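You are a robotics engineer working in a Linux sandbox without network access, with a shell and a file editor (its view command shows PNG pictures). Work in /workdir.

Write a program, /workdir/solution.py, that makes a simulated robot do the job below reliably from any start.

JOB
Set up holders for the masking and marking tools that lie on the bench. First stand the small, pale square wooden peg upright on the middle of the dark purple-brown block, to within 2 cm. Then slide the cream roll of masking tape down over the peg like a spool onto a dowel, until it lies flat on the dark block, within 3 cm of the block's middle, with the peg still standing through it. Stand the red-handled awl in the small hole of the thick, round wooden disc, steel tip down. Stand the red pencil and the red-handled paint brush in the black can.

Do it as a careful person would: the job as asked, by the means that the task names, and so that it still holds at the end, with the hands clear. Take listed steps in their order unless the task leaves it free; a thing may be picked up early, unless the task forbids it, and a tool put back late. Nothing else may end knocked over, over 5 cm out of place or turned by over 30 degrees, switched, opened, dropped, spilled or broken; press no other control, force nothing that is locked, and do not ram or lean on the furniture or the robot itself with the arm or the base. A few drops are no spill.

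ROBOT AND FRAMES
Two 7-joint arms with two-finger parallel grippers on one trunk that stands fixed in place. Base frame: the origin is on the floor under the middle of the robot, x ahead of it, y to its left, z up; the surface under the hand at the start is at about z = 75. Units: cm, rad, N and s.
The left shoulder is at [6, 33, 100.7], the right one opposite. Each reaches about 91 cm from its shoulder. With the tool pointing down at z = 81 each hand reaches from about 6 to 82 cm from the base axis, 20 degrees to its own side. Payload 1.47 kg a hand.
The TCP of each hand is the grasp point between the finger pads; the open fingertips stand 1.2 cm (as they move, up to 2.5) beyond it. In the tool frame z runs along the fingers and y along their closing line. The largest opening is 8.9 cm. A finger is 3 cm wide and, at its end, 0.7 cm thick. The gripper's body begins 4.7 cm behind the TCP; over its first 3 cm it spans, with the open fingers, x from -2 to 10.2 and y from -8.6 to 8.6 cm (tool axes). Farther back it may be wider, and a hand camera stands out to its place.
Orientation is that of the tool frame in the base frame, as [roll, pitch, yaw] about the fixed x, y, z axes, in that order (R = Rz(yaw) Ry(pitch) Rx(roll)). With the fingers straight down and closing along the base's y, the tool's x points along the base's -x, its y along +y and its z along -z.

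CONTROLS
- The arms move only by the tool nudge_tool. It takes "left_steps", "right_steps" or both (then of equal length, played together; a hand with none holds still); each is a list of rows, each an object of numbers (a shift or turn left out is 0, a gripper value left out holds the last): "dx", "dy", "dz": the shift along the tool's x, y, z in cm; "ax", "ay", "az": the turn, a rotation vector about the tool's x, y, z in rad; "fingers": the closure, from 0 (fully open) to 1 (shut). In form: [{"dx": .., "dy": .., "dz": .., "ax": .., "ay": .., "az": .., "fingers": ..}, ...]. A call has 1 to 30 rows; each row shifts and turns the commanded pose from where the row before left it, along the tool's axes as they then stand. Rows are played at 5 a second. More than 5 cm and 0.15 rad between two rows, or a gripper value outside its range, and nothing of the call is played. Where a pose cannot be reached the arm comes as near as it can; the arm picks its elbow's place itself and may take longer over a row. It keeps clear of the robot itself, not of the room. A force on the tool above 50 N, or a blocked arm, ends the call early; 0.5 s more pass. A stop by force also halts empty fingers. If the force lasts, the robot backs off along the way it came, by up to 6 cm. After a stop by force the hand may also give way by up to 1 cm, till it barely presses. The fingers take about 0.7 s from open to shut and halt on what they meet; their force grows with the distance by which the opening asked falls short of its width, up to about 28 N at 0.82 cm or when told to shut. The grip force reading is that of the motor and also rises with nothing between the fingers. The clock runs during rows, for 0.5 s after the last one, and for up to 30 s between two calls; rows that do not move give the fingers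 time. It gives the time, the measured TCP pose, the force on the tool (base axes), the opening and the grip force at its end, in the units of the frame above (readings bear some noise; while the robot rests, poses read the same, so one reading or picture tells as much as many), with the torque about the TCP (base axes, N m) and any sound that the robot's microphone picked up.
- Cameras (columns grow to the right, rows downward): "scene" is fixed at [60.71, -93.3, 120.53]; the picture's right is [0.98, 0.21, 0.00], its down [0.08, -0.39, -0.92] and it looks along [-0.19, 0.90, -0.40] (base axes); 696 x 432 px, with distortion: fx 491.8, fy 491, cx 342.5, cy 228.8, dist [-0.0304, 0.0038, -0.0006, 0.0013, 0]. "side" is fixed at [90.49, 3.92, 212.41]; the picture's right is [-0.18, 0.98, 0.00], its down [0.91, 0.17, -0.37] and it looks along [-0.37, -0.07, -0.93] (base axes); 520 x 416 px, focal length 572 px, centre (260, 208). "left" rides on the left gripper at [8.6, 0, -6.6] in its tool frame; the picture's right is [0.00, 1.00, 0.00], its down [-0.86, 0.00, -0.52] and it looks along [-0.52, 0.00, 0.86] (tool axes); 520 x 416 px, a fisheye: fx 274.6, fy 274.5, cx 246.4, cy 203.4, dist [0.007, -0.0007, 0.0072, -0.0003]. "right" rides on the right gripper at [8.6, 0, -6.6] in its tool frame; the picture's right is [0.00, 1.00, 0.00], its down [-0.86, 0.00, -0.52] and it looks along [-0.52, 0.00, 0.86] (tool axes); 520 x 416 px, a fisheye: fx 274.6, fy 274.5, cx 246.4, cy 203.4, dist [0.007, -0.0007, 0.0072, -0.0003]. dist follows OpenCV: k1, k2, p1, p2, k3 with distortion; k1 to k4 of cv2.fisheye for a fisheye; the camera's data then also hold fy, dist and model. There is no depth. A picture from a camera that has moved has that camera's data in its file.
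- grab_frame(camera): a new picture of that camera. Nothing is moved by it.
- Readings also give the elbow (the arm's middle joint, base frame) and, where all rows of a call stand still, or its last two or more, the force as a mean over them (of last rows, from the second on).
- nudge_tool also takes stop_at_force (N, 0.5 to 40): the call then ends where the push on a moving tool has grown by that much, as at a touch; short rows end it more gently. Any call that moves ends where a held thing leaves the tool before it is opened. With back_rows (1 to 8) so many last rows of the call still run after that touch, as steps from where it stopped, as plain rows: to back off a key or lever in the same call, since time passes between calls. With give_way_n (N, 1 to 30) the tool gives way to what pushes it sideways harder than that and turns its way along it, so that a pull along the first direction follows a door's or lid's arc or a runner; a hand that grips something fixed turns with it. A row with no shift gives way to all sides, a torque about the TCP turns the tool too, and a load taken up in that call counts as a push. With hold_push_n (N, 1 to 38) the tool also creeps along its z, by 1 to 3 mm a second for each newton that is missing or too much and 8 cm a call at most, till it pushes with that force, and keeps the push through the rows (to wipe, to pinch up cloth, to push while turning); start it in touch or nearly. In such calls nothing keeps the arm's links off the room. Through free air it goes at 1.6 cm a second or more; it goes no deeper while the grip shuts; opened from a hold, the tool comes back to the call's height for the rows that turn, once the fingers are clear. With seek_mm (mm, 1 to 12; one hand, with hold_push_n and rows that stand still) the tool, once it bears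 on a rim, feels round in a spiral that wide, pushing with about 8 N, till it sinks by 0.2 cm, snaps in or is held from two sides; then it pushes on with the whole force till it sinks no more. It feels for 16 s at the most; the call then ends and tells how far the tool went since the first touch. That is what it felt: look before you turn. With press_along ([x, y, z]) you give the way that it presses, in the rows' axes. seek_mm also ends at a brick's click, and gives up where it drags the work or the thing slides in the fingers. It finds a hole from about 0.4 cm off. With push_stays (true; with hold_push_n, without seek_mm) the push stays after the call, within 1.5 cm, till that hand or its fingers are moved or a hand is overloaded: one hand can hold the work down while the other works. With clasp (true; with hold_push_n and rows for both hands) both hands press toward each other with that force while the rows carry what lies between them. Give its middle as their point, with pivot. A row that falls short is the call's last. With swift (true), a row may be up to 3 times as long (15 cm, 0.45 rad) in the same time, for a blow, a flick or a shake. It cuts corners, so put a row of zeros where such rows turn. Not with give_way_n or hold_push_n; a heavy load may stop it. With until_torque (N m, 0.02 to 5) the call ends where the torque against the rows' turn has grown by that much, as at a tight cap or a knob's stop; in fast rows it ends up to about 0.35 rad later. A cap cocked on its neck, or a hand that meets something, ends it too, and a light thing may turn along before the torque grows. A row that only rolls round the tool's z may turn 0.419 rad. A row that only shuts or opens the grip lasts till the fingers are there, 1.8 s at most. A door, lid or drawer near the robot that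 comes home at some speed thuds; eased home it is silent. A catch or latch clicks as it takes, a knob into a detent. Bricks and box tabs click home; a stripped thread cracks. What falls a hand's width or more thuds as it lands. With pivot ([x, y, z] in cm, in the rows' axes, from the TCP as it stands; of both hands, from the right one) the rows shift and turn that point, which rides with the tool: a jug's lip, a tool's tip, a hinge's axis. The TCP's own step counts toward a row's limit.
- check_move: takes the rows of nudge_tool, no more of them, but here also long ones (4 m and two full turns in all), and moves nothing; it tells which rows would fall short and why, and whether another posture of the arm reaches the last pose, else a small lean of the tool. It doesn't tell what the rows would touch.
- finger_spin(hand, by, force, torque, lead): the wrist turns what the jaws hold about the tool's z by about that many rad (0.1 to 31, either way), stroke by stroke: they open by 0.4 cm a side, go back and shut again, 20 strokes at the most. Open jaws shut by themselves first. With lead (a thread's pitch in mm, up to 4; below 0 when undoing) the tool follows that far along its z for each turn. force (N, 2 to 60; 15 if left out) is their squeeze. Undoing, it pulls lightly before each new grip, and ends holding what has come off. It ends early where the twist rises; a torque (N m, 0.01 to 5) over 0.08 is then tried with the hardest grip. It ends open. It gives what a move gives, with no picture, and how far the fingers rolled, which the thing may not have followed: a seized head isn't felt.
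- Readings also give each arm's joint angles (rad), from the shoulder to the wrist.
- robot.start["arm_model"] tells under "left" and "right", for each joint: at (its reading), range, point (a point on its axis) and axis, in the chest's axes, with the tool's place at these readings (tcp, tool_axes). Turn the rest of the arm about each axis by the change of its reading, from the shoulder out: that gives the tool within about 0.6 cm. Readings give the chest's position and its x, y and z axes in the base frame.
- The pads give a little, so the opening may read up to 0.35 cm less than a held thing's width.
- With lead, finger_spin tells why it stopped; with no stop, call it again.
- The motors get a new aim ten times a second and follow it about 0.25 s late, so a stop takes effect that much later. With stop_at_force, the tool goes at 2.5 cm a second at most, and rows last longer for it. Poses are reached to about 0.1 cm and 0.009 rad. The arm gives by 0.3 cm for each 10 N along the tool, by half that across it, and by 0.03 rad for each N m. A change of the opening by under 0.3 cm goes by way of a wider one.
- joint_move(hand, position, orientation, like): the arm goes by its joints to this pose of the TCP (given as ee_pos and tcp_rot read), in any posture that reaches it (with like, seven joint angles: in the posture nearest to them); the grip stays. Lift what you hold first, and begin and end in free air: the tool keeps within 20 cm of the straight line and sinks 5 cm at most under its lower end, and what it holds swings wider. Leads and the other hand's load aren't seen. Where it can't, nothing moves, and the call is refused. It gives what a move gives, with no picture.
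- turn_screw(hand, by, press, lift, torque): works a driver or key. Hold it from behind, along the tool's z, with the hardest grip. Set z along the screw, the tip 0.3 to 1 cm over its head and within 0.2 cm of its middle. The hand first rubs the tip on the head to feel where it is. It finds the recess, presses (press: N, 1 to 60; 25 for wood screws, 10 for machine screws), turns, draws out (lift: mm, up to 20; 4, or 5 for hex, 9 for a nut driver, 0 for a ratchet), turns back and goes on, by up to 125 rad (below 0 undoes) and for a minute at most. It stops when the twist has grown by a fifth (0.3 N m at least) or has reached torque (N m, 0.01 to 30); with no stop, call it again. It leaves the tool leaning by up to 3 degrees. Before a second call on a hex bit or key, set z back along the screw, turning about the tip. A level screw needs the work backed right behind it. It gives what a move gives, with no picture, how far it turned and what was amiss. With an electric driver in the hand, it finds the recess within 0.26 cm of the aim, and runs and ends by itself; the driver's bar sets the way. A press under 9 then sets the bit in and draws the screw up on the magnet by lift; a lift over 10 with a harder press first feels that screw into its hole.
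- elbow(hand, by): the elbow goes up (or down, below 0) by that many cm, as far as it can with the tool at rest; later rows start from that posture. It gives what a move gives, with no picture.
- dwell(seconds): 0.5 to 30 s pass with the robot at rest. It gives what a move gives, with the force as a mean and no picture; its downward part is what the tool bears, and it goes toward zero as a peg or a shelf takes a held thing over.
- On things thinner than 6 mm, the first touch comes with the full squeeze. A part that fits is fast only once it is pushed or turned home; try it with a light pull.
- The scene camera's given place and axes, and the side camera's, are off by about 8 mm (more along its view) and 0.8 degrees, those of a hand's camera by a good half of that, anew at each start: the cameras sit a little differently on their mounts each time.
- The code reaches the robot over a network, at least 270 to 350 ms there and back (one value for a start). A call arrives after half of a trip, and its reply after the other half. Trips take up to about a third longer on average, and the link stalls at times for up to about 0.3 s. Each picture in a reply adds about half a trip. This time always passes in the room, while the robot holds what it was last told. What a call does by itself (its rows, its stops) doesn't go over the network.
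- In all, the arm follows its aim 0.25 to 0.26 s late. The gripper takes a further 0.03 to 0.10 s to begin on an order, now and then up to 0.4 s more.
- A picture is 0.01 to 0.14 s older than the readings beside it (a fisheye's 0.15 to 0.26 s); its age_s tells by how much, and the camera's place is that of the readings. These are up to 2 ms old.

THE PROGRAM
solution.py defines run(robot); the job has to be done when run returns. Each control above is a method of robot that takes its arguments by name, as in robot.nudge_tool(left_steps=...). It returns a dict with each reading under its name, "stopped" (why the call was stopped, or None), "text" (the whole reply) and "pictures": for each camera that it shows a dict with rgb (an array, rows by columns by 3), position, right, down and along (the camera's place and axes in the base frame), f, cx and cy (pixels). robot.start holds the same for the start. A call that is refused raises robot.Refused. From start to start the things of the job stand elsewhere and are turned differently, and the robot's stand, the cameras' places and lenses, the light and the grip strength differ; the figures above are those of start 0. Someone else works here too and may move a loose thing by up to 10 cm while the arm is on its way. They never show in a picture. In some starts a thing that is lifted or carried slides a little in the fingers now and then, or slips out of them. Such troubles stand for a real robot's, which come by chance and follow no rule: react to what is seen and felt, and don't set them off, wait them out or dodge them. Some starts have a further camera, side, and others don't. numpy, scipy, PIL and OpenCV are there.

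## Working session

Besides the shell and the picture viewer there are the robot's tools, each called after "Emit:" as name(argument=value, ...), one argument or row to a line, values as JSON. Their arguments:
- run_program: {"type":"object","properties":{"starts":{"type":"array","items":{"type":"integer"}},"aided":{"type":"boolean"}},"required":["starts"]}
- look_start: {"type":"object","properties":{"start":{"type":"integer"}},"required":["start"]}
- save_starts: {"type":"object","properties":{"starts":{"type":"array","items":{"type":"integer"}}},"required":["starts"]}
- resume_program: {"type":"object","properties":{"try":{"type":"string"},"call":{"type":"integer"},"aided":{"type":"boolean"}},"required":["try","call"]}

Start 0 reads:
time: 0.0
left_ee_pos: [37.94, 9.7, 109.54]
left_tcp_rot: [3.14, 0.0, 3.142]
left_wrist_force: [0.5, -0.3, -0.3]
left_moment: [-0.03, -0.02, 0.0]
left_grip_width: 8.88
left_gripper_force: 0.1
left_joint angles: [0.768, -0.279, -0.115, 1.96, -0.033, 1.461, -2.48]
left_elbow: [4.18, 35.56, 130.32]
right_ee_pos: [34.86, -17.81, 114.96]
right_tcp_rot: [-3.141, 0.0, -3.141]
right_wrist_force: [0.2, 0.5, 0.1]
right_moment: [0.02, -0.04, -0.02]
right_grip_width: 8.88
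right_gripper_force: 0.1
right_joint angles: [1.21, -0.555, -0.476, 1.95, -0.246, 1.691, -2.377]
right_elbow: [4.11, -44.43, 128.05]
chest position: [0.01, -0.0, 100.71]
chest axes: [[1.0, -0.0002, 0.0], [0.0002, 1.0, 0.0], [0.0, 0.0, 1.0]]
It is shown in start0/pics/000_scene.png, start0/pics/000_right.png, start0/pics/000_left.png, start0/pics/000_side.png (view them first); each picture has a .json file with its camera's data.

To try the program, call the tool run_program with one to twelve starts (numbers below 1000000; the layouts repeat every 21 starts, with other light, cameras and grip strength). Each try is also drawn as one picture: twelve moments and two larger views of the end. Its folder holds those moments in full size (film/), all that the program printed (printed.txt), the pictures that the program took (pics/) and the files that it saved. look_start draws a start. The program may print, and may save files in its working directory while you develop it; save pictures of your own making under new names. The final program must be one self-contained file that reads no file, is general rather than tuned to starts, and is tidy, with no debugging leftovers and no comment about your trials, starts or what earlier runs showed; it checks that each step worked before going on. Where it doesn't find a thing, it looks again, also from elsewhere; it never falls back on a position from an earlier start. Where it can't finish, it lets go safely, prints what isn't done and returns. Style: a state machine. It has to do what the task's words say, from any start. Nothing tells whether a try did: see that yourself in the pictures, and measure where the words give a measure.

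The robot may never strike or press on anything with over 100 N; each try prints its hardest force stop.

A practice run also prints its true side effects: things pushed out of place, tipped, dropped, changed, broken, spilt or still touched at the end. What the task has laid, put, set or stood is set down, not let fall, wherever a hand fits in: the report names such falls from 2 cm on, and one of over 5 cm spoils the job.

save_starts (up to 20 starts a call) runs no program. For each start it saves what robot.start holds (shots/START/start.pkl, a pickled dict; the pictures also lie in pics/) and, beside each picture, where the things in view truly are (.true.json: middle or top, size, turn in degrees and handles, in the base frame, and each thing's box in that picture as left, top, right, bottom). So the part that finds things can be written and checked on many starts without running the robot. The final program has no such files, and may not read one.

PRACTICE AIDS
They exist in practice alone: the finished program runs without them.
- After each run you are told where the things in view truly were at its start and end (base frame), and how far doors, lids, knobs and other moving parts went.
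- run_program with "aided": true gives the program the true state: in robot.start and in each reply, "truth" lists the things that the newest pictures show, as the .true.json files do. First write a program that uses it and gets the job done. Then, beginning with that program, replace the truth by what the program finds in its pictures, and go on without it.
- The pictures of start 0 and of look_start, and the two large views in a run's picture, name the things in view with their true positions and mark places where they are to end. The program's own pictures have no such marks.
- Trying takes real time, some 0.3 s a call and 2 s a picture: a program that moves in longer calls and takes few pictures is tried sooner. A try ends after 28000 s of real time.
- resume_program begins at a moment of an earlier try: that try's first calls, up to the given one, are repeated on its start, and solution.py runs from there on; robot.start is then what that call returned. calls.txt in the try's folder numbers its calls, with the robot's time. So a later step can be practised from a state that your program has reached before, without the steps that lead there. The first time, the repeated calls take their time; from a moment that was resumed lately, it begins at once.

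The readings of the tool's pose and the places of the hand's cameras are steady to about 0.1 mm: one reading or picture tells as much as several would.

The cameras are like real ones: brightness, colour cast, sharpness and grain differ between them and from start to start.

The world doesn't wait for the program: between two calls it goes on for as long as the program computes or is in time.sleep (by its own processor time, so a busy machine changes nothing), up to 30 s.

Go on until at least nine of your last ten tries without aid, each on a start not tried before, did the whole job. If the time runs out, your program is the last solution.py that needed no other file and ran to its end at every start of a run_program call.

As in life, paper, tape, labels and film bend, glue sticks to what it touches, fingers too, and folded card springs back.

```bash
cd /workdir; ls -laR . | head -50; cat start0/pics/*.json; nproc; free -g; python3 -c "import cv2, numpy, scipy; print(cv2.__version__, numpy.__version__, scipy.__version__)"
```

```text
.:
total 16
drwxr-xr-x  4 agent agent 4096 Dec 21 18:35 .
drwxr-xr-x 22 root  root  4096 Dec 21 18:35 ..
drwxr-xr-x  2 agent agent 4096 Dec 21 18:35 pics
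drwxr-xr-x  3 agent agent 4096 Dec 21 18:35 start0

./pics:
total 8
drwxr-xr-x 2 agent agent 4096 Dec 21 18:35 .
drwxr-xr-x 4 agent agent 4096 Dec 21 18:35 ..

./start0:
total 12
drwxr-xr-x 3 agent agent 4096 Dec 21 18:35 .
drwxr-xr-x 4 agent agent 4096 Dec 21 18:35 ..
drwxr-xr-x 2 agent agent 4096 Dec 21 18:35 pics

./start0/pics:
total 1336
drwxr-xr-x 2 agent agent   4096 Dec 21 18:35 .
drwxr-xr-x 3 agent agent   4096 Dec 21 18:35 ..
-rw-r--r-- 1 agent agent    267 Jan  1  1970 000_left.json
-rw-r--r-- 1 agent agent 290263 Jan  1  1970 000_left.png
-rw-r--r-- 1 agent agent    271 Jan  1  1970 000_right.json
-rw-r--r-- 1 agent agent 306716 Jan  1  1970 000_right.png
-rw-r--r-- 1 agent agent    274 Jan  1  1970 000_scene.json
-rw-r--r-- 1 agent agent 410307 Jan  1  1970 000_scene.png
-rw-r--r-- 1 agent agent    193 Jan  1  1970 000_side.json
-rw-r--r-- 1 agent agent 327690 Jan  1  1970 000_side.png
{"position": [29.33, 9.68, 116.13], "right": [0.0001, 1.0, 0.0024], "down": [0.8545, -0.0014, 0.5194], "along": [0.5194, 0.002, -0.8545], "f": 274.6, "cx": 246.4, "cy": 203.4, "fy": 274.5, "dist": [0.007, -0.0007, 0.0072, -0.0003], "model": "fisheye", "age_s": 0.195}{"position": [26.27, -17.79, 121.66], "right": [-0.0004, 1.0, 0.0008], "down": [0.8548, -0.0001, 0.5188], "along": [0.5188, 0.0008, -0.8548], "f": 274.6, "cx": 246.4, "cy": 203.4, "fy": 274.5, "dist": [0.007, -0.0007, 0.0072, -0.0003], "model": "fisheye", "age_s": 0.227}{"position": [60.71, -93.3, 120.53], "right": [0.9773, 0.2117, 0.0], "down": [0.0848, -0.3916, -0.9162], "along": [-0.1939, 0.8954, -0.4007], "f": 491.8, "cx": 342.5, "cy": 228.8, "fy": 491.0, "dist": [-0.0304, 0.0038, -0.0006, 0.0013, 0], "model": "radial", "age_s": 0.106}{"position": [90.49, 3.92, 212.41], "right": [-0.1784, 0.984, 0.0], "down": [0.9136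, 0.1657, -0.3713], "along": [-0.3653, -0.0662, -0.9285], "f": 571.5, "cx": 260.0, "cy": 208.0, "age_s": 0.05}2
               total        used        free      shared  buff/cache   available
Mem:               3           0           3           0           0           3
Swap:              0           0           0
4.12.0 2.3.5 1.16.1
```

View /workdir/start0/pics/000_scene.png

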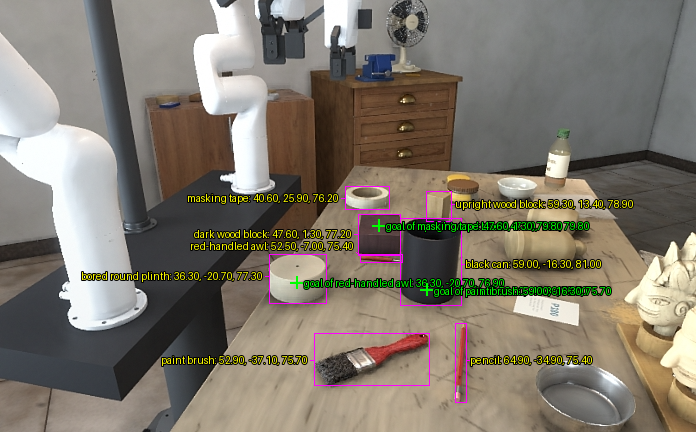

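View /workdir/start0/pics/000_right.png

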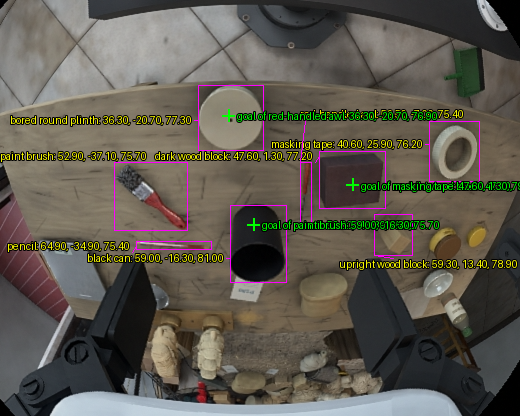

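View /workdir/start0/pics/000_left.png

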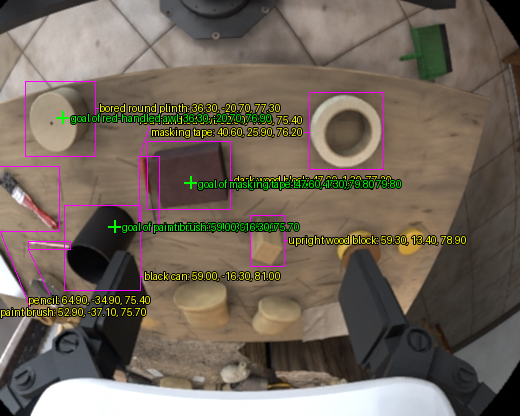

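View /workdir/start0/pics/000_side.png

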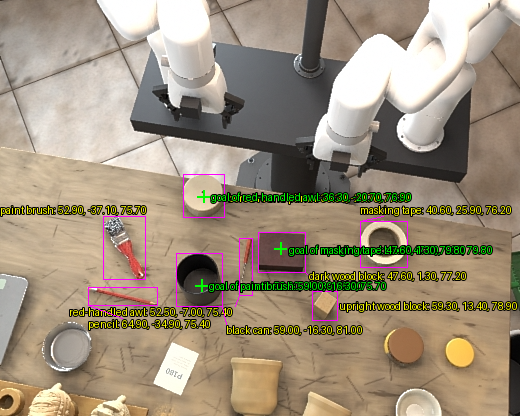

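Emit:
save_starts(
  starts=[0,1,2,3,4,5,6,7,8,9,10,11,12,13,14,15,16,17,18,19],
)

```text
shots/0: start.pkl, pics/000_scene.true.json, pics/000_right.true.json, pics/000_left.true.json, pics/000_side.true.json
shots/1: start.pkl, pics/000_scene.true.json, pics/000_right.true.json, pics/000_left.true.json, pics/000_side.true.json
shots/2: start.pkl, pics/000_scene.true.json, pics/000_right.true.json, pics/000_left.true.json, pics/000_side.true.json
shots/3: start.pkl, pics/000_scene.true.json, pics/000_right.true.json, pics/000_left.true.json, pics/000_side.true.json
shots/4: start.pkl, pics/000_scene.true.json, pics/000_right.true.json, pics/000_left.true.json, pics/000_side.true.json
shots/5: start.pkl, pics/000_scene.true.json, pics/000_right.true.json, pics/000_left.true.json, pics/000_side.true.json
shots/6: start.pkl, pics/000_scene.true.json, pics/000_right.true.json, pics/000_left.true.json, pics/000_side.true.json
shots/7: start.pkl, pics/000_scene.true.json, pics/000_right.true.json, pics/000_left.true.json, pics/000_side.true.json
shots/8: start.pkl, pics/000_scene.true.json, pics/000_right.true.json, pics/000_left.true.json, pics/000_side.true.json
shots/9: start.pkl, pics/000_scene.true.json, pics/000_right.true.json, pics/000_left.true.json, pics/000_side.true.json
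shots/10: start.pkl, pics/000_scene.true.json, pics/000_right.true.json, pics/000_left.true.json, pics/000_side.true.json
shots/11: start.pkl, pics/000_scene.true.json, pics/000_right.true.json, pics/000_left.true.json, pics/000_side.true.json
shots/12: start.pkl, pics/000_scene.true.json, pics/000_right.true.json, pics/000_left.true.json, pics/000_side.true.json
shots/13: start.pkl, pics/000_scene.true.json, pics/000_right.true.json, pics/000_left.true.json, pics/000_side.true.json
shots/14: start.pkl, pics/000_scene.true.json, pics/000_right.true.json, pics/000_left.true.json, pics/000_side.true.json
shots/15: start.pkl, pics/000_scene.true.json, pics/000_right.true.json, pics/000_left.true.json, pics/000_side.true.json
shots/16: start.pkl, pics/000_scene.true.json, pics/000_right.true.json, pics/000_left.true.json, pics/000_side.true.json
shots/17: start.pkl, pics/000_scene.true.json, pics/000_right.true.json, pics/000_left.true.json, pics/000_side.true.json
shots/18: start.pkl, pics/000_scene.true.json, pics/000_right.true.json, pics/000_left.true.json, pics/000_side.true.json
shots/19: start.pkl, pics/000_scene.true.json, pics/000_right.true.json, pics/000_left.true.json, pics/000_side.true.json
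```

```bash
cd /workdir; ls -R shots/0; cat shots/0/pics/000_scene.true.json; echo; python3 -c "
import pickle
s=pickle.load(open('shots/0/start.pkl','rb'))
for k,v in s.items():
    if k=='pictures':
        for c,p in v.items(): print(c,{a:(b if a!='rgb' else b.shape) for a,b in p.items()})
    else: print(repr(k),':',v)
"
```

```text
shots/0:
pics
start.pkl

shots/0/pics:
000_left.json
000_left.png
000_left.true.json
000_right.json
000_right.png
000_right.true.json
000_scene.json
000_scene.png
000_scene.true.json
000_side.json
000_side.png
000_side.true.json
{"time_s": 0.0, "things": [{"name": "upright wood block", "centre": [59.3, 13.4, 78.9], "size": [3.8, 4.1, 7.8], "yaw": -116.0, "tilt": 0, "foot_top_z": [75.0, 82.8], "box": [426, 191, 451, 221]}, {"name": "dark wood block", "centre": [47.6, 1.3, 77.2], "size": [11.0, 8.5, 4.5], "yaw": 97.0, "tilt": 0, "foot_top_z": [75.0, 79.5], "box": [358, 214, 400, 255]}, {"name": "masking tape", "centre": [40.6, 25.9, 76.2], "size": [11.2, 11.2, 2.5], "yaw": 87.0, "tilt": 0, "foot_top_z": [75.0, 77.5], "box": [345, 186, 389, 209]}, {"name": "red-handled awl", "centre": [52.5, -7.0, 75.4], "size": [1.1, 1.1, 15.0], "yaw": -90.0, "tilt": 89, "foot_top_z": [74.8, 76.1], "box": [360, 254, 402, 262]}, {"name": "bored round plinth", "centre": [36.3, -20.7, 77.3], "size": [10.1, 10.1, 4.6], "yaw": 36.0, "tilt": 0, "foot_top_z": [75.0, 79.6], "box": [269, 254, 326, 303]}, {"name": "pencil", "centre": [64.9, -34.9, 75.4], "size": [17.2, 0.8, 0.8], "yaw": 87.0, "tilt": 0, "foot_top_z": [75.0, 75.8], "box": [455, 323, 466, 402]}, {"name": "black can", "centre": [59.0, -16.3, 81.0], "size": [9.6, 9.6, 12.0], "yaw": 25.0, "tilt": 0, "foot_top_z": [75.0, 87.0], "box": [400, 218, 461, 305]}, {"name": "paint brush", "centre": [52.9, -37.1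, 75.7], "size": [17.6, 4.1, 1.3], "yaw": -139.0, "tilt": 0, "foot_top_z": [75.0, 76.3], "handles": [[56.8, -33.7, 75.6]], "box": [314, 333, 429, 385]}]}
'stopped' : None
'text' : time: 0.0
left_ee_pos: [37.94, 9.7, 109.54]
left_tcp_rot: [3.14, 0.0, 3.142]
left_wrist_force: [0.5, -0.3, -0.3]
left_moment: [-0.03, -0.02, 0.0]
left_grip_width: 8.88
left_gripper_force: 0.1
left_joint angles: [0.768, -0.279, -0.115, 1.96, -0.033, 1.461, -2.48]
left_elbow: [4.18, 35.56, 130.32]
right_ee_pos: [34.86, -17.81, 114.96]
right_tcp_rot: [-3.141, 0.0, -3.141]
right_wrist_force: [0.2, 0.5, 0.1]
right_moment: [0.02, -0.04, -0.02]
right_grip_width: 8.88
right_gripper_force: 0.1
right_joint angles: [1.21, -0.555, -0.476, 1.95, -0.246, 1.691, -2.377]
right_elbow: [4.11, -44.43, 128.05]
chest position: [0.01, -0.0, 100.71]
chest axes: [[1.0, -0.0002, 0.0], [0.0002, 1.0, 0.0], [0.0, 0.0, 1.0]]
'time' : 0.0
'left_ee_pos' : [37.94, 9.7, 109.54]
'left_tcp_rot' : [3.14, 0.0, 3.142]
'left_wrist_force' : [0.5, -0.3, -0.3]
'left_moment' : [-0.03, -0.02, 0.0]
'left_grip_width' : 8.88
'left_gripper_force' : 0.1
'left_joint angles' : [0.768, -0.279, -0.115, 1.96, -0.033, 1.461, -2.48]
'left_elbow' : [4.18, 35.56, 130.32]
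'right_ee_pos' : [34.86, -17.81, 114.96]
'right_tcp_rot' : [-3.141, 0.0, -3.141]
'right_wrist_force' : [0.2, 0.5, 0.1]
'right_moment' : [0.02, -0.04, -0.02]
'right_grip_width' : 8.88
'right_gripper_force' : 0.1
'right_joint angles' : [1.21, -0.555, -0.476, 1.95, -0.246, 1.691, -2.377]
'right_elbow' : [4.11, -44.43, 128.05]
'chest position' : [0.01, -0.0, 100.71]
'chest axes' : [[1.0, -0.0002, 0.0], [0.0002, 1.0, 0.0], [0.0, 0.0, 1.0]]
scene {'position': array([ 60.71, -93.3 , 120.53]), 'right': array([0.9773, 0.2117, 0.    ]), 'down': array([ 0.0848, -0.3916, -0.9162]), 'along': array([-0.1939,  0.8954, -0.4007]), 'f': 491.8, 'cx': 342.5, 'cy': 228.8, 'fy': 491.0, 'dist': array([-0.0304,  0.0038, -0.0006,  0.0013,  0.    ]), 'model': 'radial', 'age_s': 0.106, 'rgb': (432, 696, 3)}
right {'position': array([ 26.27, -17.79, 121.66]), 'right': array([-4.e-04,  1.e+00,  8.e-04]), 'down': array([ 8.548e-01, -1.000e-04,  5.188e-01]), 'along': array([ 5.188e-01,  8.000e-04, -8.548e-01]), 'f': 274.6, 'cx': 246.4, 'cy': 203.4, 'fy': 274.5, 'dist': array([ 0.007 , -0.0007,  0.0072, -0.0003]), 'model': 'fisheye', 'age_s': 0.227, 'rgb': (416, 520, 3)}
left {'position': array([ 29.33,   9.68, 116.13]), 'right': array([1.0e-04, 1.0e+00, 2.4e-03]), 'down': array([ 0.8545, -0.0014,  0.5194]), 'along': array([ 0.5194,  0.002 , -0.8545]), 'f': 274.6, 'cx': 246.4, 'cy': 203.4, 'fy': 274.5, 'dist': array([ 0.007 , -0.0007,  0.0072, -0.0003]), 'model': 'fisheye', 'age_s': 0.195, 'rgb': (416, 520, 3)}
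side {'position': array([ 90.49,   3.92, 212.41]), 'right': array([-0.1784,  0.984 ,  0.    ]), 'down': array([ 0.9136,  0.1657, -0.3713]), 'along': array([-0.3653, -0.0662, -0.9285]), 'f': 571.5, 'cx': 260.0, 'cy': 208.0, 'age_s': 0.05, 'rgb': (416, 520, 3)}
'arm_model' : {'left': {'at': [0.76882, -0.27925, -0.11589, 1.95913, -0.03368, 1.46067, -2.48064], 'range': [[-3.05433, 3.05433], [-2.02458, 2.05949], [-3.05433, 3.05433], [-0.05236, 3.15905], [-3.05433, 3.05433], [-1.65806, 3.10669], [-3.05433, 3.05433]], 'point': [[6.0, 33.0, 0.0], [6.0, 33.0, 0.0], [0.19, 38.62, 28.16], [4.22, 35.57, 29.6], [31.92, 14.34, 33.52], [31.92, 14.34, 33.52], [37.92, 9.69, 23.81]], 'axis': [[0.0, 0.0, -1.0], [0.6953, 0.7188, 0.0], [0.1982, -0.1917, -0.9612], [0.6108, 0.7912, -0.0319], [-0.7846, 0.6101, 0.1105], [0.614, 0.7893, 0.0017], [-0.0005, -0.0017, 1.0]], 'slides': [False, False, False, False, False, False, False], 'tcp': [37.93, 9.72, 8.83], 'tool_axes': [[-1.0, 0.0003, -0.0005], [0.0003, 1.0, 0.0017], [0.0005, 0.0017, -1.0]]}, 'right': {'at': [1.20882, -0.55589, -0.47735, 1.95006, -0.24662, 1.69175, -2.37696], 'range': [[-3.05433, 3.05433], [-2.02458, 2.05949], [-3.05433, 3.05433], [-0.05236, 3.15905], [-3.05433, 3.05433], [-1.65806, 3.10669], [-3.05433, 3.05433]], 'point': [[6.0, -33.0, 0.0], [6.0, -33.0, 0.0], [0.53, -47.46, 24.89], [4.18, -44.61, 27.35], [29.38, -23.07, 38.95], [29.38, -23.07, 38.95], [34.87, -17.81, 29.25]], 'axis': [[0.0, 0.0, 1.0], [-0.9352, 0.3541, 0.0], [-0.1869, -0.4934, 0.8495], [-0.6924, 0.6795, 0.2424], [0.7165, 0.687, 0.1209], [-0.6921, 0.7218, 0.0001], [0.0001, 0.0003, -1.0]], 'slides': [False, False, False, False, False, False, False], 'tcp': [34.87, -17.81, 14.27], 'tool_axes': [[-1.0, 0.0002, -0.0001], [0.0002, 1.0, 0.0003], [0.0001, 0.0003, -1.0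]]}}
```

Emit:
save_starts(
  starts=[20,21,22,23,24,25,26,27,28,29,30,31,32,33,34,35,36,37,38,39],
)

```text
shots/20: start.pkl, pics/000_scene.true.json, pics/000_right.true.json, pics/000_left.true.json, pics/000_side.true.json
shots/21: start.pkl, pics/000_scene.true.json, pics/000_right.true.json, pics/000_left.true.json, pics/000_side.true.json
shots/22: start.pkl, pics/000_scene.true.json, pics/000_right.true.json, pics/000_left.true.json, pics/000_side.true.json
shots/23: start.pkl, pics/000_scene.true.json, pics/000_right.true.json, pics/000_left.true.json, pics/000_side.true.json
shots/24: start.pkl, pics/000_scene.true.json, pics/000_right.true.json, pics/000_left.true.json, pics/000_side.true.json
shots/25: start.pkl, pics/000_scene.true.json, pics/000_right.true.json, pics/000_left.true.json, pics/000_side.true.json
shots/26: start.pkl, pics/000_scene.true.json, pics/000_right.true.json, pics/000_left.true.json, pics/000_side.true.json
shots/27: start.pkl, pics/000_scene.true.json, pics/000_right.true.json, pics/000_left.true.json, pics/000_side.true.json
shots/28: start.pkl, pics/000_scene.true.json, pics/000_right.true.json, pics/000_left.true.json, pics/000_side.true.json
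shots/29: start.pkl, pics/000_scene.true.json, pics/000_right.true.json, pics/000_left.true.json, pics/000_side.true.json
shots/30: start.pkl, pics/000_scene.true.json, pics/000_right.true.json, pics/000_left.true.json, pics/000_side.true.json
shots/31: start.pkl, pics/000_scene.true.json, pics/000_right.true.json, pics/000_left.true.json, pics/000_side.true.json
shots/32: start.pkl, pics/000_scene.true.json, pics/000_right.true.json, pics/000_left.true.json, pics/000_side.true.json
shots/33: start.pkl, pics/000_scene.true.json, pics/000_right.true.json, pics/000_left.true.json, pics/000_side.true.json
shots/34: start.pkl, pics/000_scene.true.json, pics/000_right.true.json, pics/000_left.true.json, pics/000_side.true.json
shots/35: start.pkl, pics/000_scene.true.json, pics/000_right.true.json, pics/000_left.true.json, pics/000_side.true.json
shots/36: start.pkl, pics/000_scene.true.json, pics/000_right.true.json, pics/000_left.true.json, pics/000_side.true.json
shots/37: start.pkl, pics/000_scene.true.json, pics/000_right.true.json, pics/000_left.true.json, pics/000_side.true.json
shots/38: start.pkl, pics/000_scene.true.json, pics/000_right.true.json, pics/000_left.true.json, pics/000_side.true.json
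shots/39: start.pkl, pics/000_scene.true.json, pics/000_right.true.json, pics/000_left.true.json, pics/000_side.true.json
```

```bash
cd /workdir; mkdir -p dev; cat > dev/summ.py <<'E'
import pickle,json,glob,sys
for s in range(0,23):
    try: st=pickle.load(open(f'shots/{s}/start.pkl','rb'))
    except: continue
    th={}
    for f in glob.glob(f'shots/{s}/pics/*.true.json'):
        for t in json.load(open(f))['things']: th[t['name']]=t
    print('==',s,list(st['pictures']),st['left_ee_pos'],st['right_ee_pos'],st['chest position'], st['pictures']['scene']['position'])
    for n,t in sorted(th.items()): print('   ',n,t['centre'],t['size'],t['yaw'],t['tilt'],t['foot_top_z'],t.get('handles',''))
E
python3 dev/summ.py
```

```text
== 0 ['scene', 'right', 'left', 'side'] [37.94, 9.7, 109.54] [34.86, -17.81, 114.96] [0.01, -0.0, 100.71] [ 60.71 -93.3  120.53]
    black can [59.0, -16.3, 81.0] [9.6, 9.6, 12.0] 25.0 0 [75.0, 87.0] 
    bored round plinth [36.3, -20.7, 77.3] [10.1, 10.1, 4.6] 36.0 0 [75.0, 79.6] 
    dark wood block [47.6, 1.3, 77.2] [11.0, 8.5, 4.5] 97.0 0 [75.0, 79.5] 
    masking tape [40.6, 25.9, 76.2] [11.2, 11.2, 2.5] 87.0 0 [75.0, 77.5] 
    paint brush [52.9, -37.1, 75.7] [17.6, 4.1, 1.3] -139.0 0 [75.0, 76.3] [[56.8, -33.7, 75.6]]
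    pencil [64.9, -34.9, 75.4] [17.2, 0.8, 0.8] 87.0 0 [75.0, 75.8] 
    red-handled awl [52.5, -7.0, 75.4] [1.1, 1.1, 15.0] -90.0 89 [74.8, 76.1] 
    upright wood block [59.3, 13.4, 78.9] [3.8, 4.1, 7.8] -116.0 0 [75.0, 82.8] 
== 1 ['scene', 'right', 'left', 'side'] [38.36, 7.91, 111.82] [37.16, -27.59, 111.93] [0.0, 0.0, 100.68] [132.88   6.84 126.32]
    black can [52.4, -16.2, 81.0] [9.6, 9.6, 12.0] 2.0 0 [75.0, 87.0] 
    bored round plinth [33.0, -28.1, 77.3] [10.1, 10.1, 4.6] 160.0 0 [75.0, 79.6] 
    dark wood block [34.6, 3.6, 77.2] [11.0, 8.5, 4.5] 108.0 0 [75.0, 79.5] 
    masking tape [42.9, 26.3, 76.2] [11.2, 11.2, 2.5] 125.0 0 [75.0, 77.5] 
    paint brush [54.2, -33.0, 75.7] [17.6, 4.1, 1.3] 59.0 0 [75.0, 76.3] [[51.5, -37.4, 75.6]]
    pencil [70.5, -29.3, 75.4] [17.2, 0.8, 0.8] -165.0 0 [75.0, 75.8] 
    red-handled awl [47.5, -7.0, 75.4] [1.1, 1.1, 15.0] -90.0 89 [74.8, 76.1] 
    upright wood block [47.7, 1.6, 78.9] [3.8, 4.1, 7.8] -165.0 0 [75.0, 82.8] 
== 2 ['scene', 'right', 'left', 'side'] [38.43, 7.54, 109.77] [33.2, -20.74, 116.91] [0.01, -0.01, 100.71] [ 14.05  75.72 127.94]
    black can [59.6, -10.9, 81.0] [9.6, 9.6, 12.0] -10.0 0 [75.0, 87.0] 
    bored round plinth [44.4, -19.0, 77.3] [10.1, 10.1, 4.6] -58.0 0 [75.0, 79.6] 
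    dark wood block [38.5, 7.0, 77.2] [11.0, 8.5, 4.5] -160.0 0 [75.0, 79.5] 
    masking tape [63.0, 15.0, 76.2] [11.2, 11.2, 2.5] -132.0 0 [75.0, 77.5] 
    paint brush [37.7, -46.3, 75.7] [17.6, 4.1, 1.3] 35.0 0 [75.0, 76.3] [[33.5, -49.3, 75.6]]
    pencil [61.1, -34.5, 75.4] [17.2, 0.8, 0.8] 153.0 0 [75.0, 75.8] 
    red-handled awl [52.5, -2.0, 75.4] [1.1, 1.1, 15.0] -90.0 89 [74.8, 76.1] 
    upright wood block [56.6, 34.6, 78.9] [3.8, 4.1, 7.8] 118.0 0 [75.0, 82.8] 
== 3 ['scene', 'right', 'left', 'side'] [38.43, 7.57, 108.46] [33.98, -31.42, 115.73] [-0.01, 0.01, 100.7] [ 87.36  58.03 130.96]
    black can [59.9, -17.5, 81.0] [9.6, 9.6, 12.0] 5.0 0 [75.0, 87.0] 
    bored round plinth [45.6, -24.4, 77.3] [10.1, 10.1, 4.6] -152.0 0 [75.0, 79.6] 
    dark wood block [35.2, 0.2, 77.2] [11.0, 8.5, 4.5] -166.0 0 [75.0, 79.5] 
    masking tape [38.0, 15.4, 76.2] [11.2, 11.2, 2.5] 26.0 0 [75.0, 77.5] 
    paint brush [50.4, -43.9, 75.7] [17.6, 4.1, 1.3] -82.0 0 [75.0, 76.3] [[49.7, -38.8, 75.6]]
    pencil [62.3, -46.6, 75.4] [17.2, 0.8, 0.8] -67.0 0 [75.0, 75.8] 
    red-handled awl [47.5, -7.0, 75.4] [1.1, 1.1, 15.0] -90.0 89 [74.8, 76.1] 
    upright wood block [52.6, 4.1, 78.9] [3.8, 4.1, 7.8] 111.0 0 [75.0, 82.8] 
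    wax tin lid [60.0, 33.0, 78.8] [8.0, 7.9, 1.1] -90.0 0 [78.2, 79.3] 
== 4 ['scene', 'right', 'left', 'side'] [52.85, 7.62, 113.06] [37.33, -27.38, 112.89] [-0.01, 0.02, 100.69] [ 46.    73.28 130.54]
    black can [46.4, -18.8, 81.0] [9.6, 9.6, 12.0] -127.0 0 [75.0, 87.0] 
    bored round plinth [32.0, -10.9, 77.3] [10.1, 10.1, 4.6] -77.0 0 [75.0, 79.6] 
    dark wood block [26.5, 5.8, 77.2] [11.0, 8.5, 4.5] 150.0 0 [75.0, 79.5] 
    masking tape [29.1, 22.3, 76.2] [11.2, 11.2, 2.5] -158.0 0 [75.0, 77.5] 
    paint brush [43.6, -39.8, 75.7] [17.6, 4.1, 1.3] 146.0 0 [75.0, 76.3] [[47.8, -42.7, 75.6]]
    pale torso blank [71.4, 5.9, 78.2] [11.9, 7.4, 14.6] 96.0 94 [73.9, 82.6] 
    pencil [61.9, -14.1, 75.4] [17.2, 0.8, 0.8] 87.0 0 [75.0, 75.8] 
    red-handled awl [42.5, -2.0, 75.4] [1.1, 1.1, 15.0] -90.0 89 [74.8, 76.1] 
    small torso blank [76.1, 21.1, 77.8] [10.3, 6.4, 12.6] 74.0 94 [74.0, 81.6] 
    upright wood block [45.1, -6.5, 78.9] [3.8, 4.1, 7.8] -66.0 0 [75.0, 82.8] 
== 5 ['scene', 'right', 'left', 'side'] [38.05, 9.24, 109.09] [36.88, -27.93, 108.12] [-0.01, -0.0, 100.7] [101.33 -73.35 115.2 ]
    black can [57.9, 6.7, 81.0] [9.6, 9.6, 12.0] 22.0 0 [75.0, 87.0] 
    bored round plinth [53.5, -16.8, 77.3] [10.1, 10.1, 4.6] 50.0 0 [75.0, 79.6] 
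    dark wood block [38.0, -14.5, 77.2] [11.0, 8.5, 4.5] -91.0 0 [75.0, 79.5] 
    masking tape [40.5, 21.1, 76.2] [11.2, 11.2, 2.5] 171.0 0 [75.0, 77.5] 
    paint brush [44.5, -45.6, 75.7] [17.6, 4.1, 1.3] -145.0 0 [75.0, 76.3] [[48.7, -42.7, 75.6]]
    pencil [58.8, -40.0, 75.4] [17.2, 0.8, 0.8] -84.0 0 [75.0, 75.8] 
    red-handled awl [52.5, -2.0, 75.4] [1.1, 1.1, 15.0] -90.0 89 [74.8, 76.1] 
    upright wood block [57.2, 29.8, 78.9] [3.8, 4.1, 7.8] -133.0 0 [75.0, 82.8] 
== 6 ['scene', 'right', 'left', 'side'] [36.23, 14.92, 115.46] [42.2, -25.52, 114.75] [0.01, 0.0, 100.71] [ 95.49 -76.88 108.88]
    black can [65.4, -10.9, 81.0] [9.6, 9.6, 12.0] -5.0 0 [75.0, 87.0] 
    bored round plinth [37.6, -30.1, 77.3] [10.1, 10.1, 4.6] 95.0 0 [75.0, 79.6] 
    dark wood block [42.1, 16.2, 77.2] [11.0, 8.5, 4.5] 145.0 0 [75.0, 79.5] 
    masking tape [48.0, 36.1, 76.2] [11.2, 11.2, 2.5] 36.0 0 [75.0, 77.5] 
    paint brush [53.7, -32.8, 75.7] [17.6, 4.1, 1.3] -125.0 0 [75.0, 76.3] [[56.6, -28.6, 75.6]]
    pencil [66.4, -20.7, 75.4] [17.2, 0.8, 0.8] -177.0 0 [75.0, 75.8] 
    red-handled awl [52.5, -2.0, 75.4] [1.1, 1.1, 15.0] -90.0 89 [74.8, 76.1] 
    upright wood block [65.5, 6.4, 78.9] [3.8, 4.1, 7.8] -32.0 0 [75.0, 82.8] 
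== 7 ['scene', 'right', 'left', 'side'] [31.8, 3.91, 115.09] [34.16, -31.23, 112.31] [0.01, 0.01, 100.71] [  38.62 -107.36  123.59]
    black can [62.3, -30.2, 81.0] [9.6, 9.6, 12.0] 72.0 0 [75.0, 87.0] 
    bored round plinth [43.8, -17.8, 77.3] [10.1, 10.1, 4.6] 123.0 0 [75.0, 79.6] 
    dark wood block [40.4, 4.3, 77.2] [11.0, 8.5, 4.5] 22.0 0 [75.0, 79.5] 
    masking tape [31.1, 22.2, 76.2] [11.2, 11.2, 2.5] -158.0 0 [75.0, 77.5] 
    paint brush [44.1, -46.5, 75.7] [17.6, 4.1, 1.3] -98.0 0 [75.0, 76.3] [[44.8, -41.4, 75.6]]
    pencil [59.6, -50.1, 75.4] [17.2, 0.8, 0.8] -152.0 0 [75.0, 75.8] 
    red-handled awl [47.5, -7.0, 75.4] [1.1, 1.1, 15.0] -90.0 89 [74.8, 76.1] 
    upright wood block [61.9, 0.9, 78.9] [3.8, 4.1, 7.8] 170.0 0 [75.0, 82.8] 
== 8 ['scene', 'right', 'left', 'side'] [37.5, 11.28, 108.99] [34.41, -18.71, 113.75] [0.01, 0.01, 100.69] [125.9  -25.66 131.84]
    black can [63.8, -16.5, 81.0] [9.6, 9.6, 12.0] -10.0 0 [75.0, 87.0] 
    bored round plinth [47.6, -32.9, 77.3] [10.1, 10.1, 4.6] -22.0 0 [75.0, 79.6] 
    dark wood block [50.9, 10.5, 77.2] [11.0, 8.5, 4.5] -39.0 0 [75.0, 79.5] 
    masking tape [42.4, 26.6, 76.2] [11.2, 11.2, 2.5] 57.0 0 [75.0, 77.5] 
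    paint brush [51.3, -45.5, 75.7] [17.6, 4.1, 1.3] -6.0 0 [75.0, 76.3] [[46.2, -44.9, 75.6]]
    pencil [58.7, -32.1, 75.4] [17.2, 0.8, 0.8] 77.0 0 [75.0, 75.8] 
    red-handled awl [52.5, -7.0, 75.4] [1.1, 1.1, 15.0] -90.0 89 [74.8, 76.1] 
    upright wood block [49.3, -1.1, 78.9] [3.8, 4.1, 7.8] -148.0 0 [75.0, 82.8] 
== 9 ['scene', 'right', 'left', 'side'] [38.51, 7.09, 114.29] [42.03, -25.89, 111.28] [0.01, -0.01, 100.7] [  49.2  -128.12  143.13]
    black can [61.8, -17.7, 81.0] [9.6, 9.6, 12.0] -180.0 0 [75.0, 87.0] 
    bored round plinth [34.2, -38.4, 77.3] [10.1, 10.1, 4.6] -26.0 0 [75.0, 79.6] 
    dark wood block [53.0, 11.5, 77.2] [11.0, 8.5, 4.5] 176.0 0 [75.0, 79.5] 
    masking tape [31.5, 26.6, 76.2] [11.2, 11.2, 2.5] -30.0 0 [75.0, 77.5] 
    paint brush [51.3, -36.0, 75.7] [17.6, 4.1, 1.3] -83.0 0 [75.0, 76.3] [[50.7, -30.9, 75.6]]
    pencil [59.0, -39.9, 75.4] [17.2, 0.8, 0.8] 69.0 0 [75.0, 75.8] 
    red-handled awl [47.5, -7.0, 75.4] [1.1, 1.1, 15.0] -90.0 89 [74.8, 76.1] 
    upright wood block [50.3, 24.2, 78.9] [3.8, 4.1, 7.8] -120.0 0 [75.0, 82.8] 
== 10 ['scene', 'right', 'left', 'side'] [38.26, 8.3, 111.22] [38.43, -25.74, 111.09] [-0.0, 0.0, 100.7] [120.81  97.62 142.61]
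    black can [52.9, -14.8, 81.0] [9.6, 9.6, 12.0] 111.0 0 [75.0, 87.0] 
    bored round plinth [30.1, -30.5, 77.3] [10.1, 10.1, 4.6] 3.0 0 [75.0, 79.6] 
    dark wood block [38.4, 20.2, 77.2] [11.0, 8.5, 4.5] -156.0 0 [75.0, 79.5] 
    masking tape [43.3, 44.4, 76.2] [11.2, 11.2, 2.5] 104.0 0 [75.0, 77.5] 
    paint brush [44.5, -49.5, 75.7] [17.6, 4.1, 1.3] -30.0 0 [75.0, 76.3] [[40.0, -47.0, 75.6]]
    pencil [58.8, -30.3, 75.4] [17.2, 0.8, 0.8] 12.0 0 [75.0, 75.8] 
    red-handled awl [47.5, -2.0, 75.4] [1.1, 1.1, 15.0] -90.0 89 [74.8, 76.1] 
    upright wood block [59.1, -2.5, 78.9] [3.8, 4.1, 7.8] 102.0 0 [75.0, 82.8] 
== 11 ['scene', 'right', 'left', 'side'] [38.99, 3.56, 106.1] [30.37, -24.75, 116.47] [-0.0, 0.01, 100.69] [ 15.91  70.12 128.41]
    black can [62.2, -21.3, 81.0] [9.6, 9.6, 12.0] -103.0 0 [75.0, 87.0] 
    bored round plinth [41.7, -19.8, 77.3] [10.1, 10.1, 4.6] 86.0 0 [75.0, 79.6] 
    dark wood block [30.0, 5.6, 77.2] [11.0, 8.5, 4.5] 94.0 0 [75.0, 79.5] 
    masking tape [43.7, 23.4, 76.2] [11.2, 11.2, 2.5] 166.0 0 [75.0, 77.5] 
    paint brush [50.4, -49.1, 75.7] [17.6, 4.1, 1.3] -39.0 0 [75.0, 76.3] [[46.4, -45.9, 75.6]]
    pencil [60.1, -34.0, 75.4] [17.2, 0.8, 0.8] -173.0 0 [75.0, 75.8] 
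    red-handled awl [47.5, -7.0, 75.4] [1.1, 1.1, 15.0] -90.0 89 [74.8, 76.1] 
    upright wood block [53.1, 2.9, 78.9] [3.8, 4.1, 7.8] 127.0 0 [75.0, 82.8] 
== 12 ['scene', 'right', 'left', 'side'] [38.14, 8.87, 115.51] [33.84, -19.75, 113.53] [0.02, 0.01, 100.7] [ 80.1  -87.19 119.22]
    black can [56.3, -16.2, 81.0] [9.6, 9.6, 12.0] -98.0 0 [75.0, 87.0] 
    bored round plinth [29.4, -33.8, 77.3] [10.1, 10.1, 4.6] 45.0 0 [75.0, 79.6] 
    dark wood block [51.4, 8.9, 77.2] [11.0, 8.5, 4.5] 160.0 0 [75.0, 79.5] 
    masking tape [41.3, 30.4, 76.2] [11.2, 11.2, 2.5] 61.0 0 [75.0, 77.5] 
    paint brush [47.2, -41.6, 75.7] [17.6, 4.1, 1.3] 48.0 0 [75.0, 76.3] [[43.8, -45.4, 75.6]]
    pencil [53.5, -29.2, 75.4] [17.2, 0.8, 0.8] -8.0 0 [75.0, 75.8] 
    red-handled awl [42.5, -2.0, 75.4] [1.1, 1.1, 15.0] -90.0 89 [74.8, 76.1] 
    upright wood block [61.8, 19.9, 78.9] [3.8, 4.1, 7.8] -147.0 0 [75.0, 82.8] 
== 13 ['scene', 'right', 'left', 'side'] [38.07, 9.16, 115.56] [34.36, -18.79, 118.46] [0.0, 0.0, 100.69] [120.34 -45.97 130.98]
    black can [46.1, -15.3, 81.0] [9.6, 9.6, 12.0] -78.0 0 [75.0, 87.0] 
    bored round plinth [27.2, -20.6, 77.3] [10.1, 10.1, 4.6] -167.0 0 [75.0, 79.6] 
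    dark wood block [25.9, 5.9, 77.2] [11.0, 8.5, 4.5] 20.0 0 [75.0, 79.5] 
    masking tape [38.2, 31.7, 76.2] [11.2, 11.2, 2.5] -54.0 0 [75.0, 77.5] 
    paint brush [46.1, -39.0, 75.7] [17.6, 4.1, 1.3] 6.0 0 [75.0, 76.3] [[41.0, -39.5, 75.6]]
    pencil [71.4, -7.8, 75.4] [17.2, 0.8, 0.8] 179.0 0 [75.0, 75.8] 
    red-handled awl [42.5, -2.0, 75.4] [1.1, 1.1, 15.0] -90.0 89 [74.8, 76.1] 
    upright wood block [38.4, 10.6, 78.9] [3.8, 4.1, 7.8] 111.0 0 [75.0, 82.8] 
== 14 ['scene', 'right', 'left', 'side'] [38.71, 56.11, 108.63] [39.29, -24.45, 109.02] [-0.01, 0.01, 100.71] [ 62.32  98.26 122.66]
    black can [60.9, -10.7, 81.0] [9.6, 9.6, 12.0] 3.0 0 [75.0, 87.0] 
    bored round plinth [38.0, -19.9, 77.3] [10.1, 10.1, 4.6] 4.0 0 [75.0, 79.6] 
    dark wood block [36.4, 5.3, 77.2] [11.0, 8.5, 4.5] 40.0 0 [75.0, 79.5] 
    masking tape [60.7, 13.6, 76.2] [11.2, 11.2, 2.5] 69.0 0 [75.0, 77.5] 
    paint brush [53.1, -50.9, 75.7] [17.6, 4.1, 1.3] 14.0 0 [75.0, 76.3] [[48.1, -52.2, 75.6]]
    pencil [63.5, -34.6, 75.4] [17.2, 0.8, 0.8] 36.0 0 [75.0, 75.8] 
    red-handled awl [52.5, -2.0, 75.4] [1.1, 1.1, 15.0] -90.0 89 [74.8, 76.1] 
    upright wood block [71.5, 30.3, 78.9] [3.8, 4.1, 7.8] -89.0 0 [75.0, 82.8] 
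    wax cake [64.0, 51.0, 75.9] [6.5, 6.5, 1.8] -90.0 0 [75.0, 76.8] 
    wax tin lid [65.0, 38.0, 78.8] [8.0, 7.9, 1.1] -90.0 0 [78.2, 79.3] 
== 15 ['scene', 'right', 'left', 'side'] [34.63, 18.3, 113.45] [36.92, -12.97, 118.57] [0.01, 0.01, 100.7] [ 12.74 -79.63 122.95]
    black can [51.4, -5.5, 81.0] [9.6, 9.6, 12.0] 102.0 0 [75.0, 87.0] 
    bored round plinth [32.1, -10.3, 77.3] [10.1, 10.1, 4.6] -86.0 0 [75.0, 79.6] 
    dark wood block [31.9, 7.6, 77.2] [11.0, 8.5, 4.5] 28.0 0 [75.0, 79.5] 
    masking tape [35.9, 30.8, 76.2] [11.2, 11.2, 2.5] 112.0 0 [75.0, 77.5] 
    paint brush [46.9, -24.3, 75.7] [17.6, 4.1, 1.3] -36.0 0 [75.0, 76.3] [[42.7, -21.3, 75.6]]
    pencil [73.0, -20.1, 75.4] [17.2, 0.8, 0.8] -23.0 0 [75.0, 75.8] 
    red-handled awl [47.5, 3.0, 75.4] [1.1, 1.1, 15.0] -90.0 89 [74.8, 76.1] 
    upright wood block [51.9, 32.8, 78.9] [3.8, 4.1, 7.8] -171.0 0 [75.0, 82.8] 
== 16 ['scene', 'right', 'left', 'side'] [36.01, 15.39, 118.16] [35.59, -16.36, 114.81] [-0.01, -0.01, 100.71] [ 84.28  68.88 133.35]
    black can [58.3, -18.4, 81.0] [9.6, 9.6, 12.0] 2.0 0 [75.0, 87.0] 
    bored round plinth [41.1, -31.3, 77.3] [10.1, 10.1, 4.6] -29.0 0 [75.0, 79.6] 
    dark wood block [36.7, 7.7, 77.2] [11.0, 8.5, 4.5] -119.0 0 [75.0, 79.5] 
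    masking tape [46.0, 26.1, 76.2] [11.2, 11.2, 2.5] -164.0 0 [75.0, 77.5] 
    paint brush [56.9, -35.3, 75.7] [17.6, 4.1, 1.3] 46.0 0 [75.0, 76.3] [[53.3, -39.0, 75.6]]
    pencil [69.1, -26.0, 75.4] [17.2, 0.8, 0.8] 94.0 0 [75.0, 75.8] 
    red-handled awl [52.5, -2.0, 75.4] [1.1, 1.1, 15.0] -90.0 89 [74.8, 76.1] 
    upright wood block [60.5, 29.6, 78.9] [3.8, 4.1, 7.8] -14.0 0 [75.0, 82.8] 
== 17 ['scene', 'right', 'left', 'side'] [40.76, 52.86, 116.33] [36.39, -28.59, 109.38] [0.01, 0.02, 100.71] [  59.05 -103.99  123.01]
    black can [56.0, -27.1, 81.0] [9.6, 9.6, 12.0] 168.0 0 [75.0, 87.0] 
    bored round plinth [36.5, -24.5, 77.3] [10.1, 10.1, 4.6] -159.0 0 [75.0, 79.6] 
    dark wood block [44.6, 5.8, 77.2] [11.0, 8.5, 4.5] -177.0 0 [75.0, 79.5] 
    masking tape [48.6, 30.2, 76.2] [11.2, 11.2, 2.5] 43.0 0 [75.0, 77.5] 
    paint brush [46.8, -55.5, 75.7] [17.6, 4.1, 1.3] -19.0 0 [75.0, 76.3] [[41.9, -53.9, 75.6]]
    pencil [52.4, -45.4, 75.4] [17.2, 0.8, 0.8] 161.0 0 [75.0, 75.8] 
    red-handled awl [52.5, -7.0, 75.4] [1.1, 1.1, 15.0] -90.0 89 [74.8, 76.1] 
    upright wood block [70.1, 12.5, 78.9] [3.8, 4.1, 7.8] 98.0 0 [75.0, 82.8] 
== 18 ['scene', 'right', 'left', 'side'] [48.44, 7.76, 114.35] [34.94, -30.35, 109.75] [-0.01, 0.01, 100.69] [ 90.57  50.1  127.45]
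    black can [43.1, -27.8, 81.0] [9.6, 9.6, 12.0] -10.0 0 [75.0, 87.0] 
    bored round plinth [30.8, -14.6, 77.3] [10.1, 10.1, 4.6] 103.0 0 [75.0, 79.6] 
    dark wood block [26.7, 0.0, 77.2] [11.0, 8.5, 4.5] -86.0 0 [75.0, 79.5] 
    masking tape [51.7, 20.6, 76.2] [11.2, 11.2, 2.5] -88.0 0 [75.0, 77.5] 
    paint brush [25.7, -37.5, 75.7] [17.6, 4.1, 1.3] -86.0 0 [75.0, 76.3] [[25.3, -32.4, 75.6]]
    pale torso blank [71.4, 5.9, 78.2] [11.9, 7.4, 14.6] 96.0 94 [73.9, 82.6] 
    pencil [47.8, -45.4, 75.4] [17.2, 0.8, 0.8] -78.0 0 [75.0, 75.8] 
    red-handled awl [42.5, -2.0, 75.4] [1.1, 1.1, 15.0] -90.0 89 [74.8, 76.1] 
    upright wood block [49.8, 4.3, 78.9] [3.8, 4.1, 7.8] 120.0 0 [75.0, 82.8] 
== 19 ['scene', 'right', 'left', 'side'] [45.8, 6.53, 116.27] [37.92, -26.55, 110.82] [-0.01, -0.01, 100.68] [125.87   6.96 129.16]
    black can [56.2, -13.3, 81.0] [9.6, 9.6, 12.0] -89.0 0 [75.0, 87.0] 
    bored round plinth [30.2, -30.3, 77.3] [10.1, 10.1, 4.6] 166.0 0 [75.0, 79.6] 
    dark wood block [29.7, 16.1, 77.2] [11.0, 8.5, 4.5] -104.0 0 [75.0, 79.5] 
    masking tape [40.0, 39.5, 76.2] [11.2, 11.2, 2.5] -106.0 0 [75.0, 77.5] 
    paint brush [32.5, -51.5, 75.7] [17.6, 4.1, 1.3] 175.0 0 [75.0, 76.3] [[37.6, -51.9, 75.6]]
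    pencil [53.3, -27.8, 75.4] [17.2, 0.8, 0.8] -138.0 0 [75.0, 75.8] 
    red-handled awl [42.5, -7.0, 75.4] [1.1, 1.1, 15.0] -90.0 89 [74.8, 76.1] 
    upright wood block [36.8, 1.3, 78.9] [3.8, 4.1, 7.8] 36.0 0 [75.0, 82.8] 
== 20 ['scene', 'right', 'left', 'side'] [35.3, 16.94, 117.29] [38.1, -9.13, 109.04] [0.01, -0.02, 100.7] [ 74.5   94.59 118.97]
    black can [51.9, -5.8, 81.0] [9.6, 9.6, 12.0] -111.0 0 [75.0, 87.0] 
    bored round plinth [25.8, -9.5, 77.3] [10.1, 10.1, 4.6] 101.0 0 [75.0, 79.6] 
    dark wood block [25.3, 18.1, 77.2] [11.0, 8.5, 4.5] -70.0 0 [75.0, 79.5] 
    masking tape [27.8, 49.2, 76.2] [11.2, 11.2, 2.5] -141.0 0 [75.0, 77.5] 
    paint brush [44.9, -44.1, 75.7] [17.6, 4.1, 1.3] 90.0 0 [75.0, 76.3] [[44.9, -49.2, 75.6]]
    pencil [59.5, -30.2, 75.4] [17.2, 0.8, 0.8] -89.0 0 [75.0, 75.8] 
    red-handled awl [42.5, 3.0, 75.4] [1.1, 1.1, 15.0] -90.0 89 [74.8, 76.1] 
    upright wood block [44.9, 23.6, 78.9] [3.8, 4.1, 7.8] -121.0 0 [75.0, 82.8] 
== 21 ['scene', 'right', 'left', 'side'] [37.32, 11.88, 112.82] [31.91, -22.71, 115.59] [0.01, 0.0, 100.73] [  8.15 -89.75 119.86]
    black can [59.0, -16.3, 81.0] [9.6, 9.6, 12.0] 25.0 0 [75.0, 87.0] 
    bored round plinth [36.3, -20.7, 77.3] [10.1, 10.1, 4.6] 36.0 0 [75.0, 79.6] 
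    dark wood block [47.6, 1.3, 77.2] [11.0, 8.5, 4.5] 97.0 0 [75.0, 79.5] 
    masking tape [40.6, 25.9, 76.2] [11.2, 11.2, 2.5] 87.0 0 [75.0, 77.5] 
    paint brush [52.9, -37.1, 75.7] [17.6, 4.1, 1.3] -139.0 0 [75.0, 76.3] [[56.8, -33.7, 75.6]]
    pencil [64.9, -34.9, 75.4] [17.2, 0.8, 0.8] 87.0 0 [75.0, 75.8] 
    red-handled awl [52.5, -7.0, 75.4] [1.1, 1.1, 15.0] -90.0 89 [74.8, 76.1] 
    upright wood block [59.3, 13.4, 78.9] [3.8, 4.1, 7.8] -116.0 0 [75.0, 82.8] 
== 22 ['scene', 'right', 'left', 'side'] [37.37, 11.7, 111.48] [36.58, -28.32, 112.2] [0.0, 0.01, 100.71] [  8.52 -82.46 115.33]
    black can [52.4, -16.2, 81.0] [9.6, 9.6, 12.0] 2.0 0 [75.0, 87.0] 
    bored round plinth [33.0, -28.1, 77.3] [10.1, 10.1, 4.6] 160.0 0 [75.0, 79.6] 
    dark wood block [34.6, 3.6, 77.2] [11.0, 8.5, 4.5] 108.0 0 [75.0, 79.5] 
    masking tape [42.9, 26.3, 76.2] [11.2, 11.2, 2.5] 125.0 0 [75.0, 77.5] 
    paint brush [54.2, -33.0, 75.7] [17.6, 4.1, 1.3] 59.0 0 [75.0, 76.3] [[51.5, -37.4, 75.6]]
    pencil [70.5, -29.3, 75.4] [17.2, 0.8, 0.8] -165.0 0 [75.0, 75.8] 
    red-handled awl [47.5, -7.0, 75.4] [1.1, 1.1, 15.0] -90.0 89 [74.8, 76.1] 
    upright wood block [47.7, 1.6, 78.9] [3.8, 4.1, 7.8] -165.0 0 [75.0, 82.8] 
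    wax tin lid [60.0, 33.0, 78.8] [8.0, 7.9, 1.1] -90.0 0 [78.2, 79.3] 
```

```bash
cd /workdir; cat > dev/mont.py <<'E'
import sys,cv2,numpy as np
def mont(files,out,cols,scale=1.0,labels=None):
    ims=[cv2.imread(f) if isinstance(f,str) else f for f in files]
    h=max(i.shape[0] for i in ims); w=max(i.shape[1] for i in ims)
    rows=(len(ims)+cols-1)//cols
    M=np.zeros((rows*h,cols*w,3),np.uint8)
    for k,i in enumerate(ims):
        i=i.copy()
        lab=labels[k] if labels else (files[k][-28:] if isinstance(files[k],str) else str(k))
        cv2.putText(i,lab,(3,14),0,0.5,(0,255,255),1)
        M[(k//cols)*h:(k//cols)*h+i.shape[0],(k%cols)*w:(k%cols)*w+i.shape[1]]=i
    if scale!=1: M=cv2.resize(M,None,fx=scale,fy=scale,interpolation=cv2.INTER_AREA if scale<1 else cv2.INTER_CUBIC)
    cv2.imwrite(out,M)
if __name__=='__main__':
    mont(sys.argv[4:],sys.argv[1],int(sys.argv[2]),float(sys.argv[3]))
E
python3 dev/mont.py /tmp/m1.png 3 1 $(for s in 0 1 2 3 4 5 6 7 8; do echo shots/$s/pics/000_right.png; done)
python3 dev/mont.py /tmp/m2.png 3 0.8 $(for s in 1 2 3 4 5 6 7 8 9; do echo shots/$s/pics/000_scene.png; done)
python3 dev/mont.py /tmp/m3.png 3 1 $(for s in 9 10 11 12 13 14 15 16 17; do echo shots/$s/pics/000_left.png; done)
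```

```text
(no output)
```

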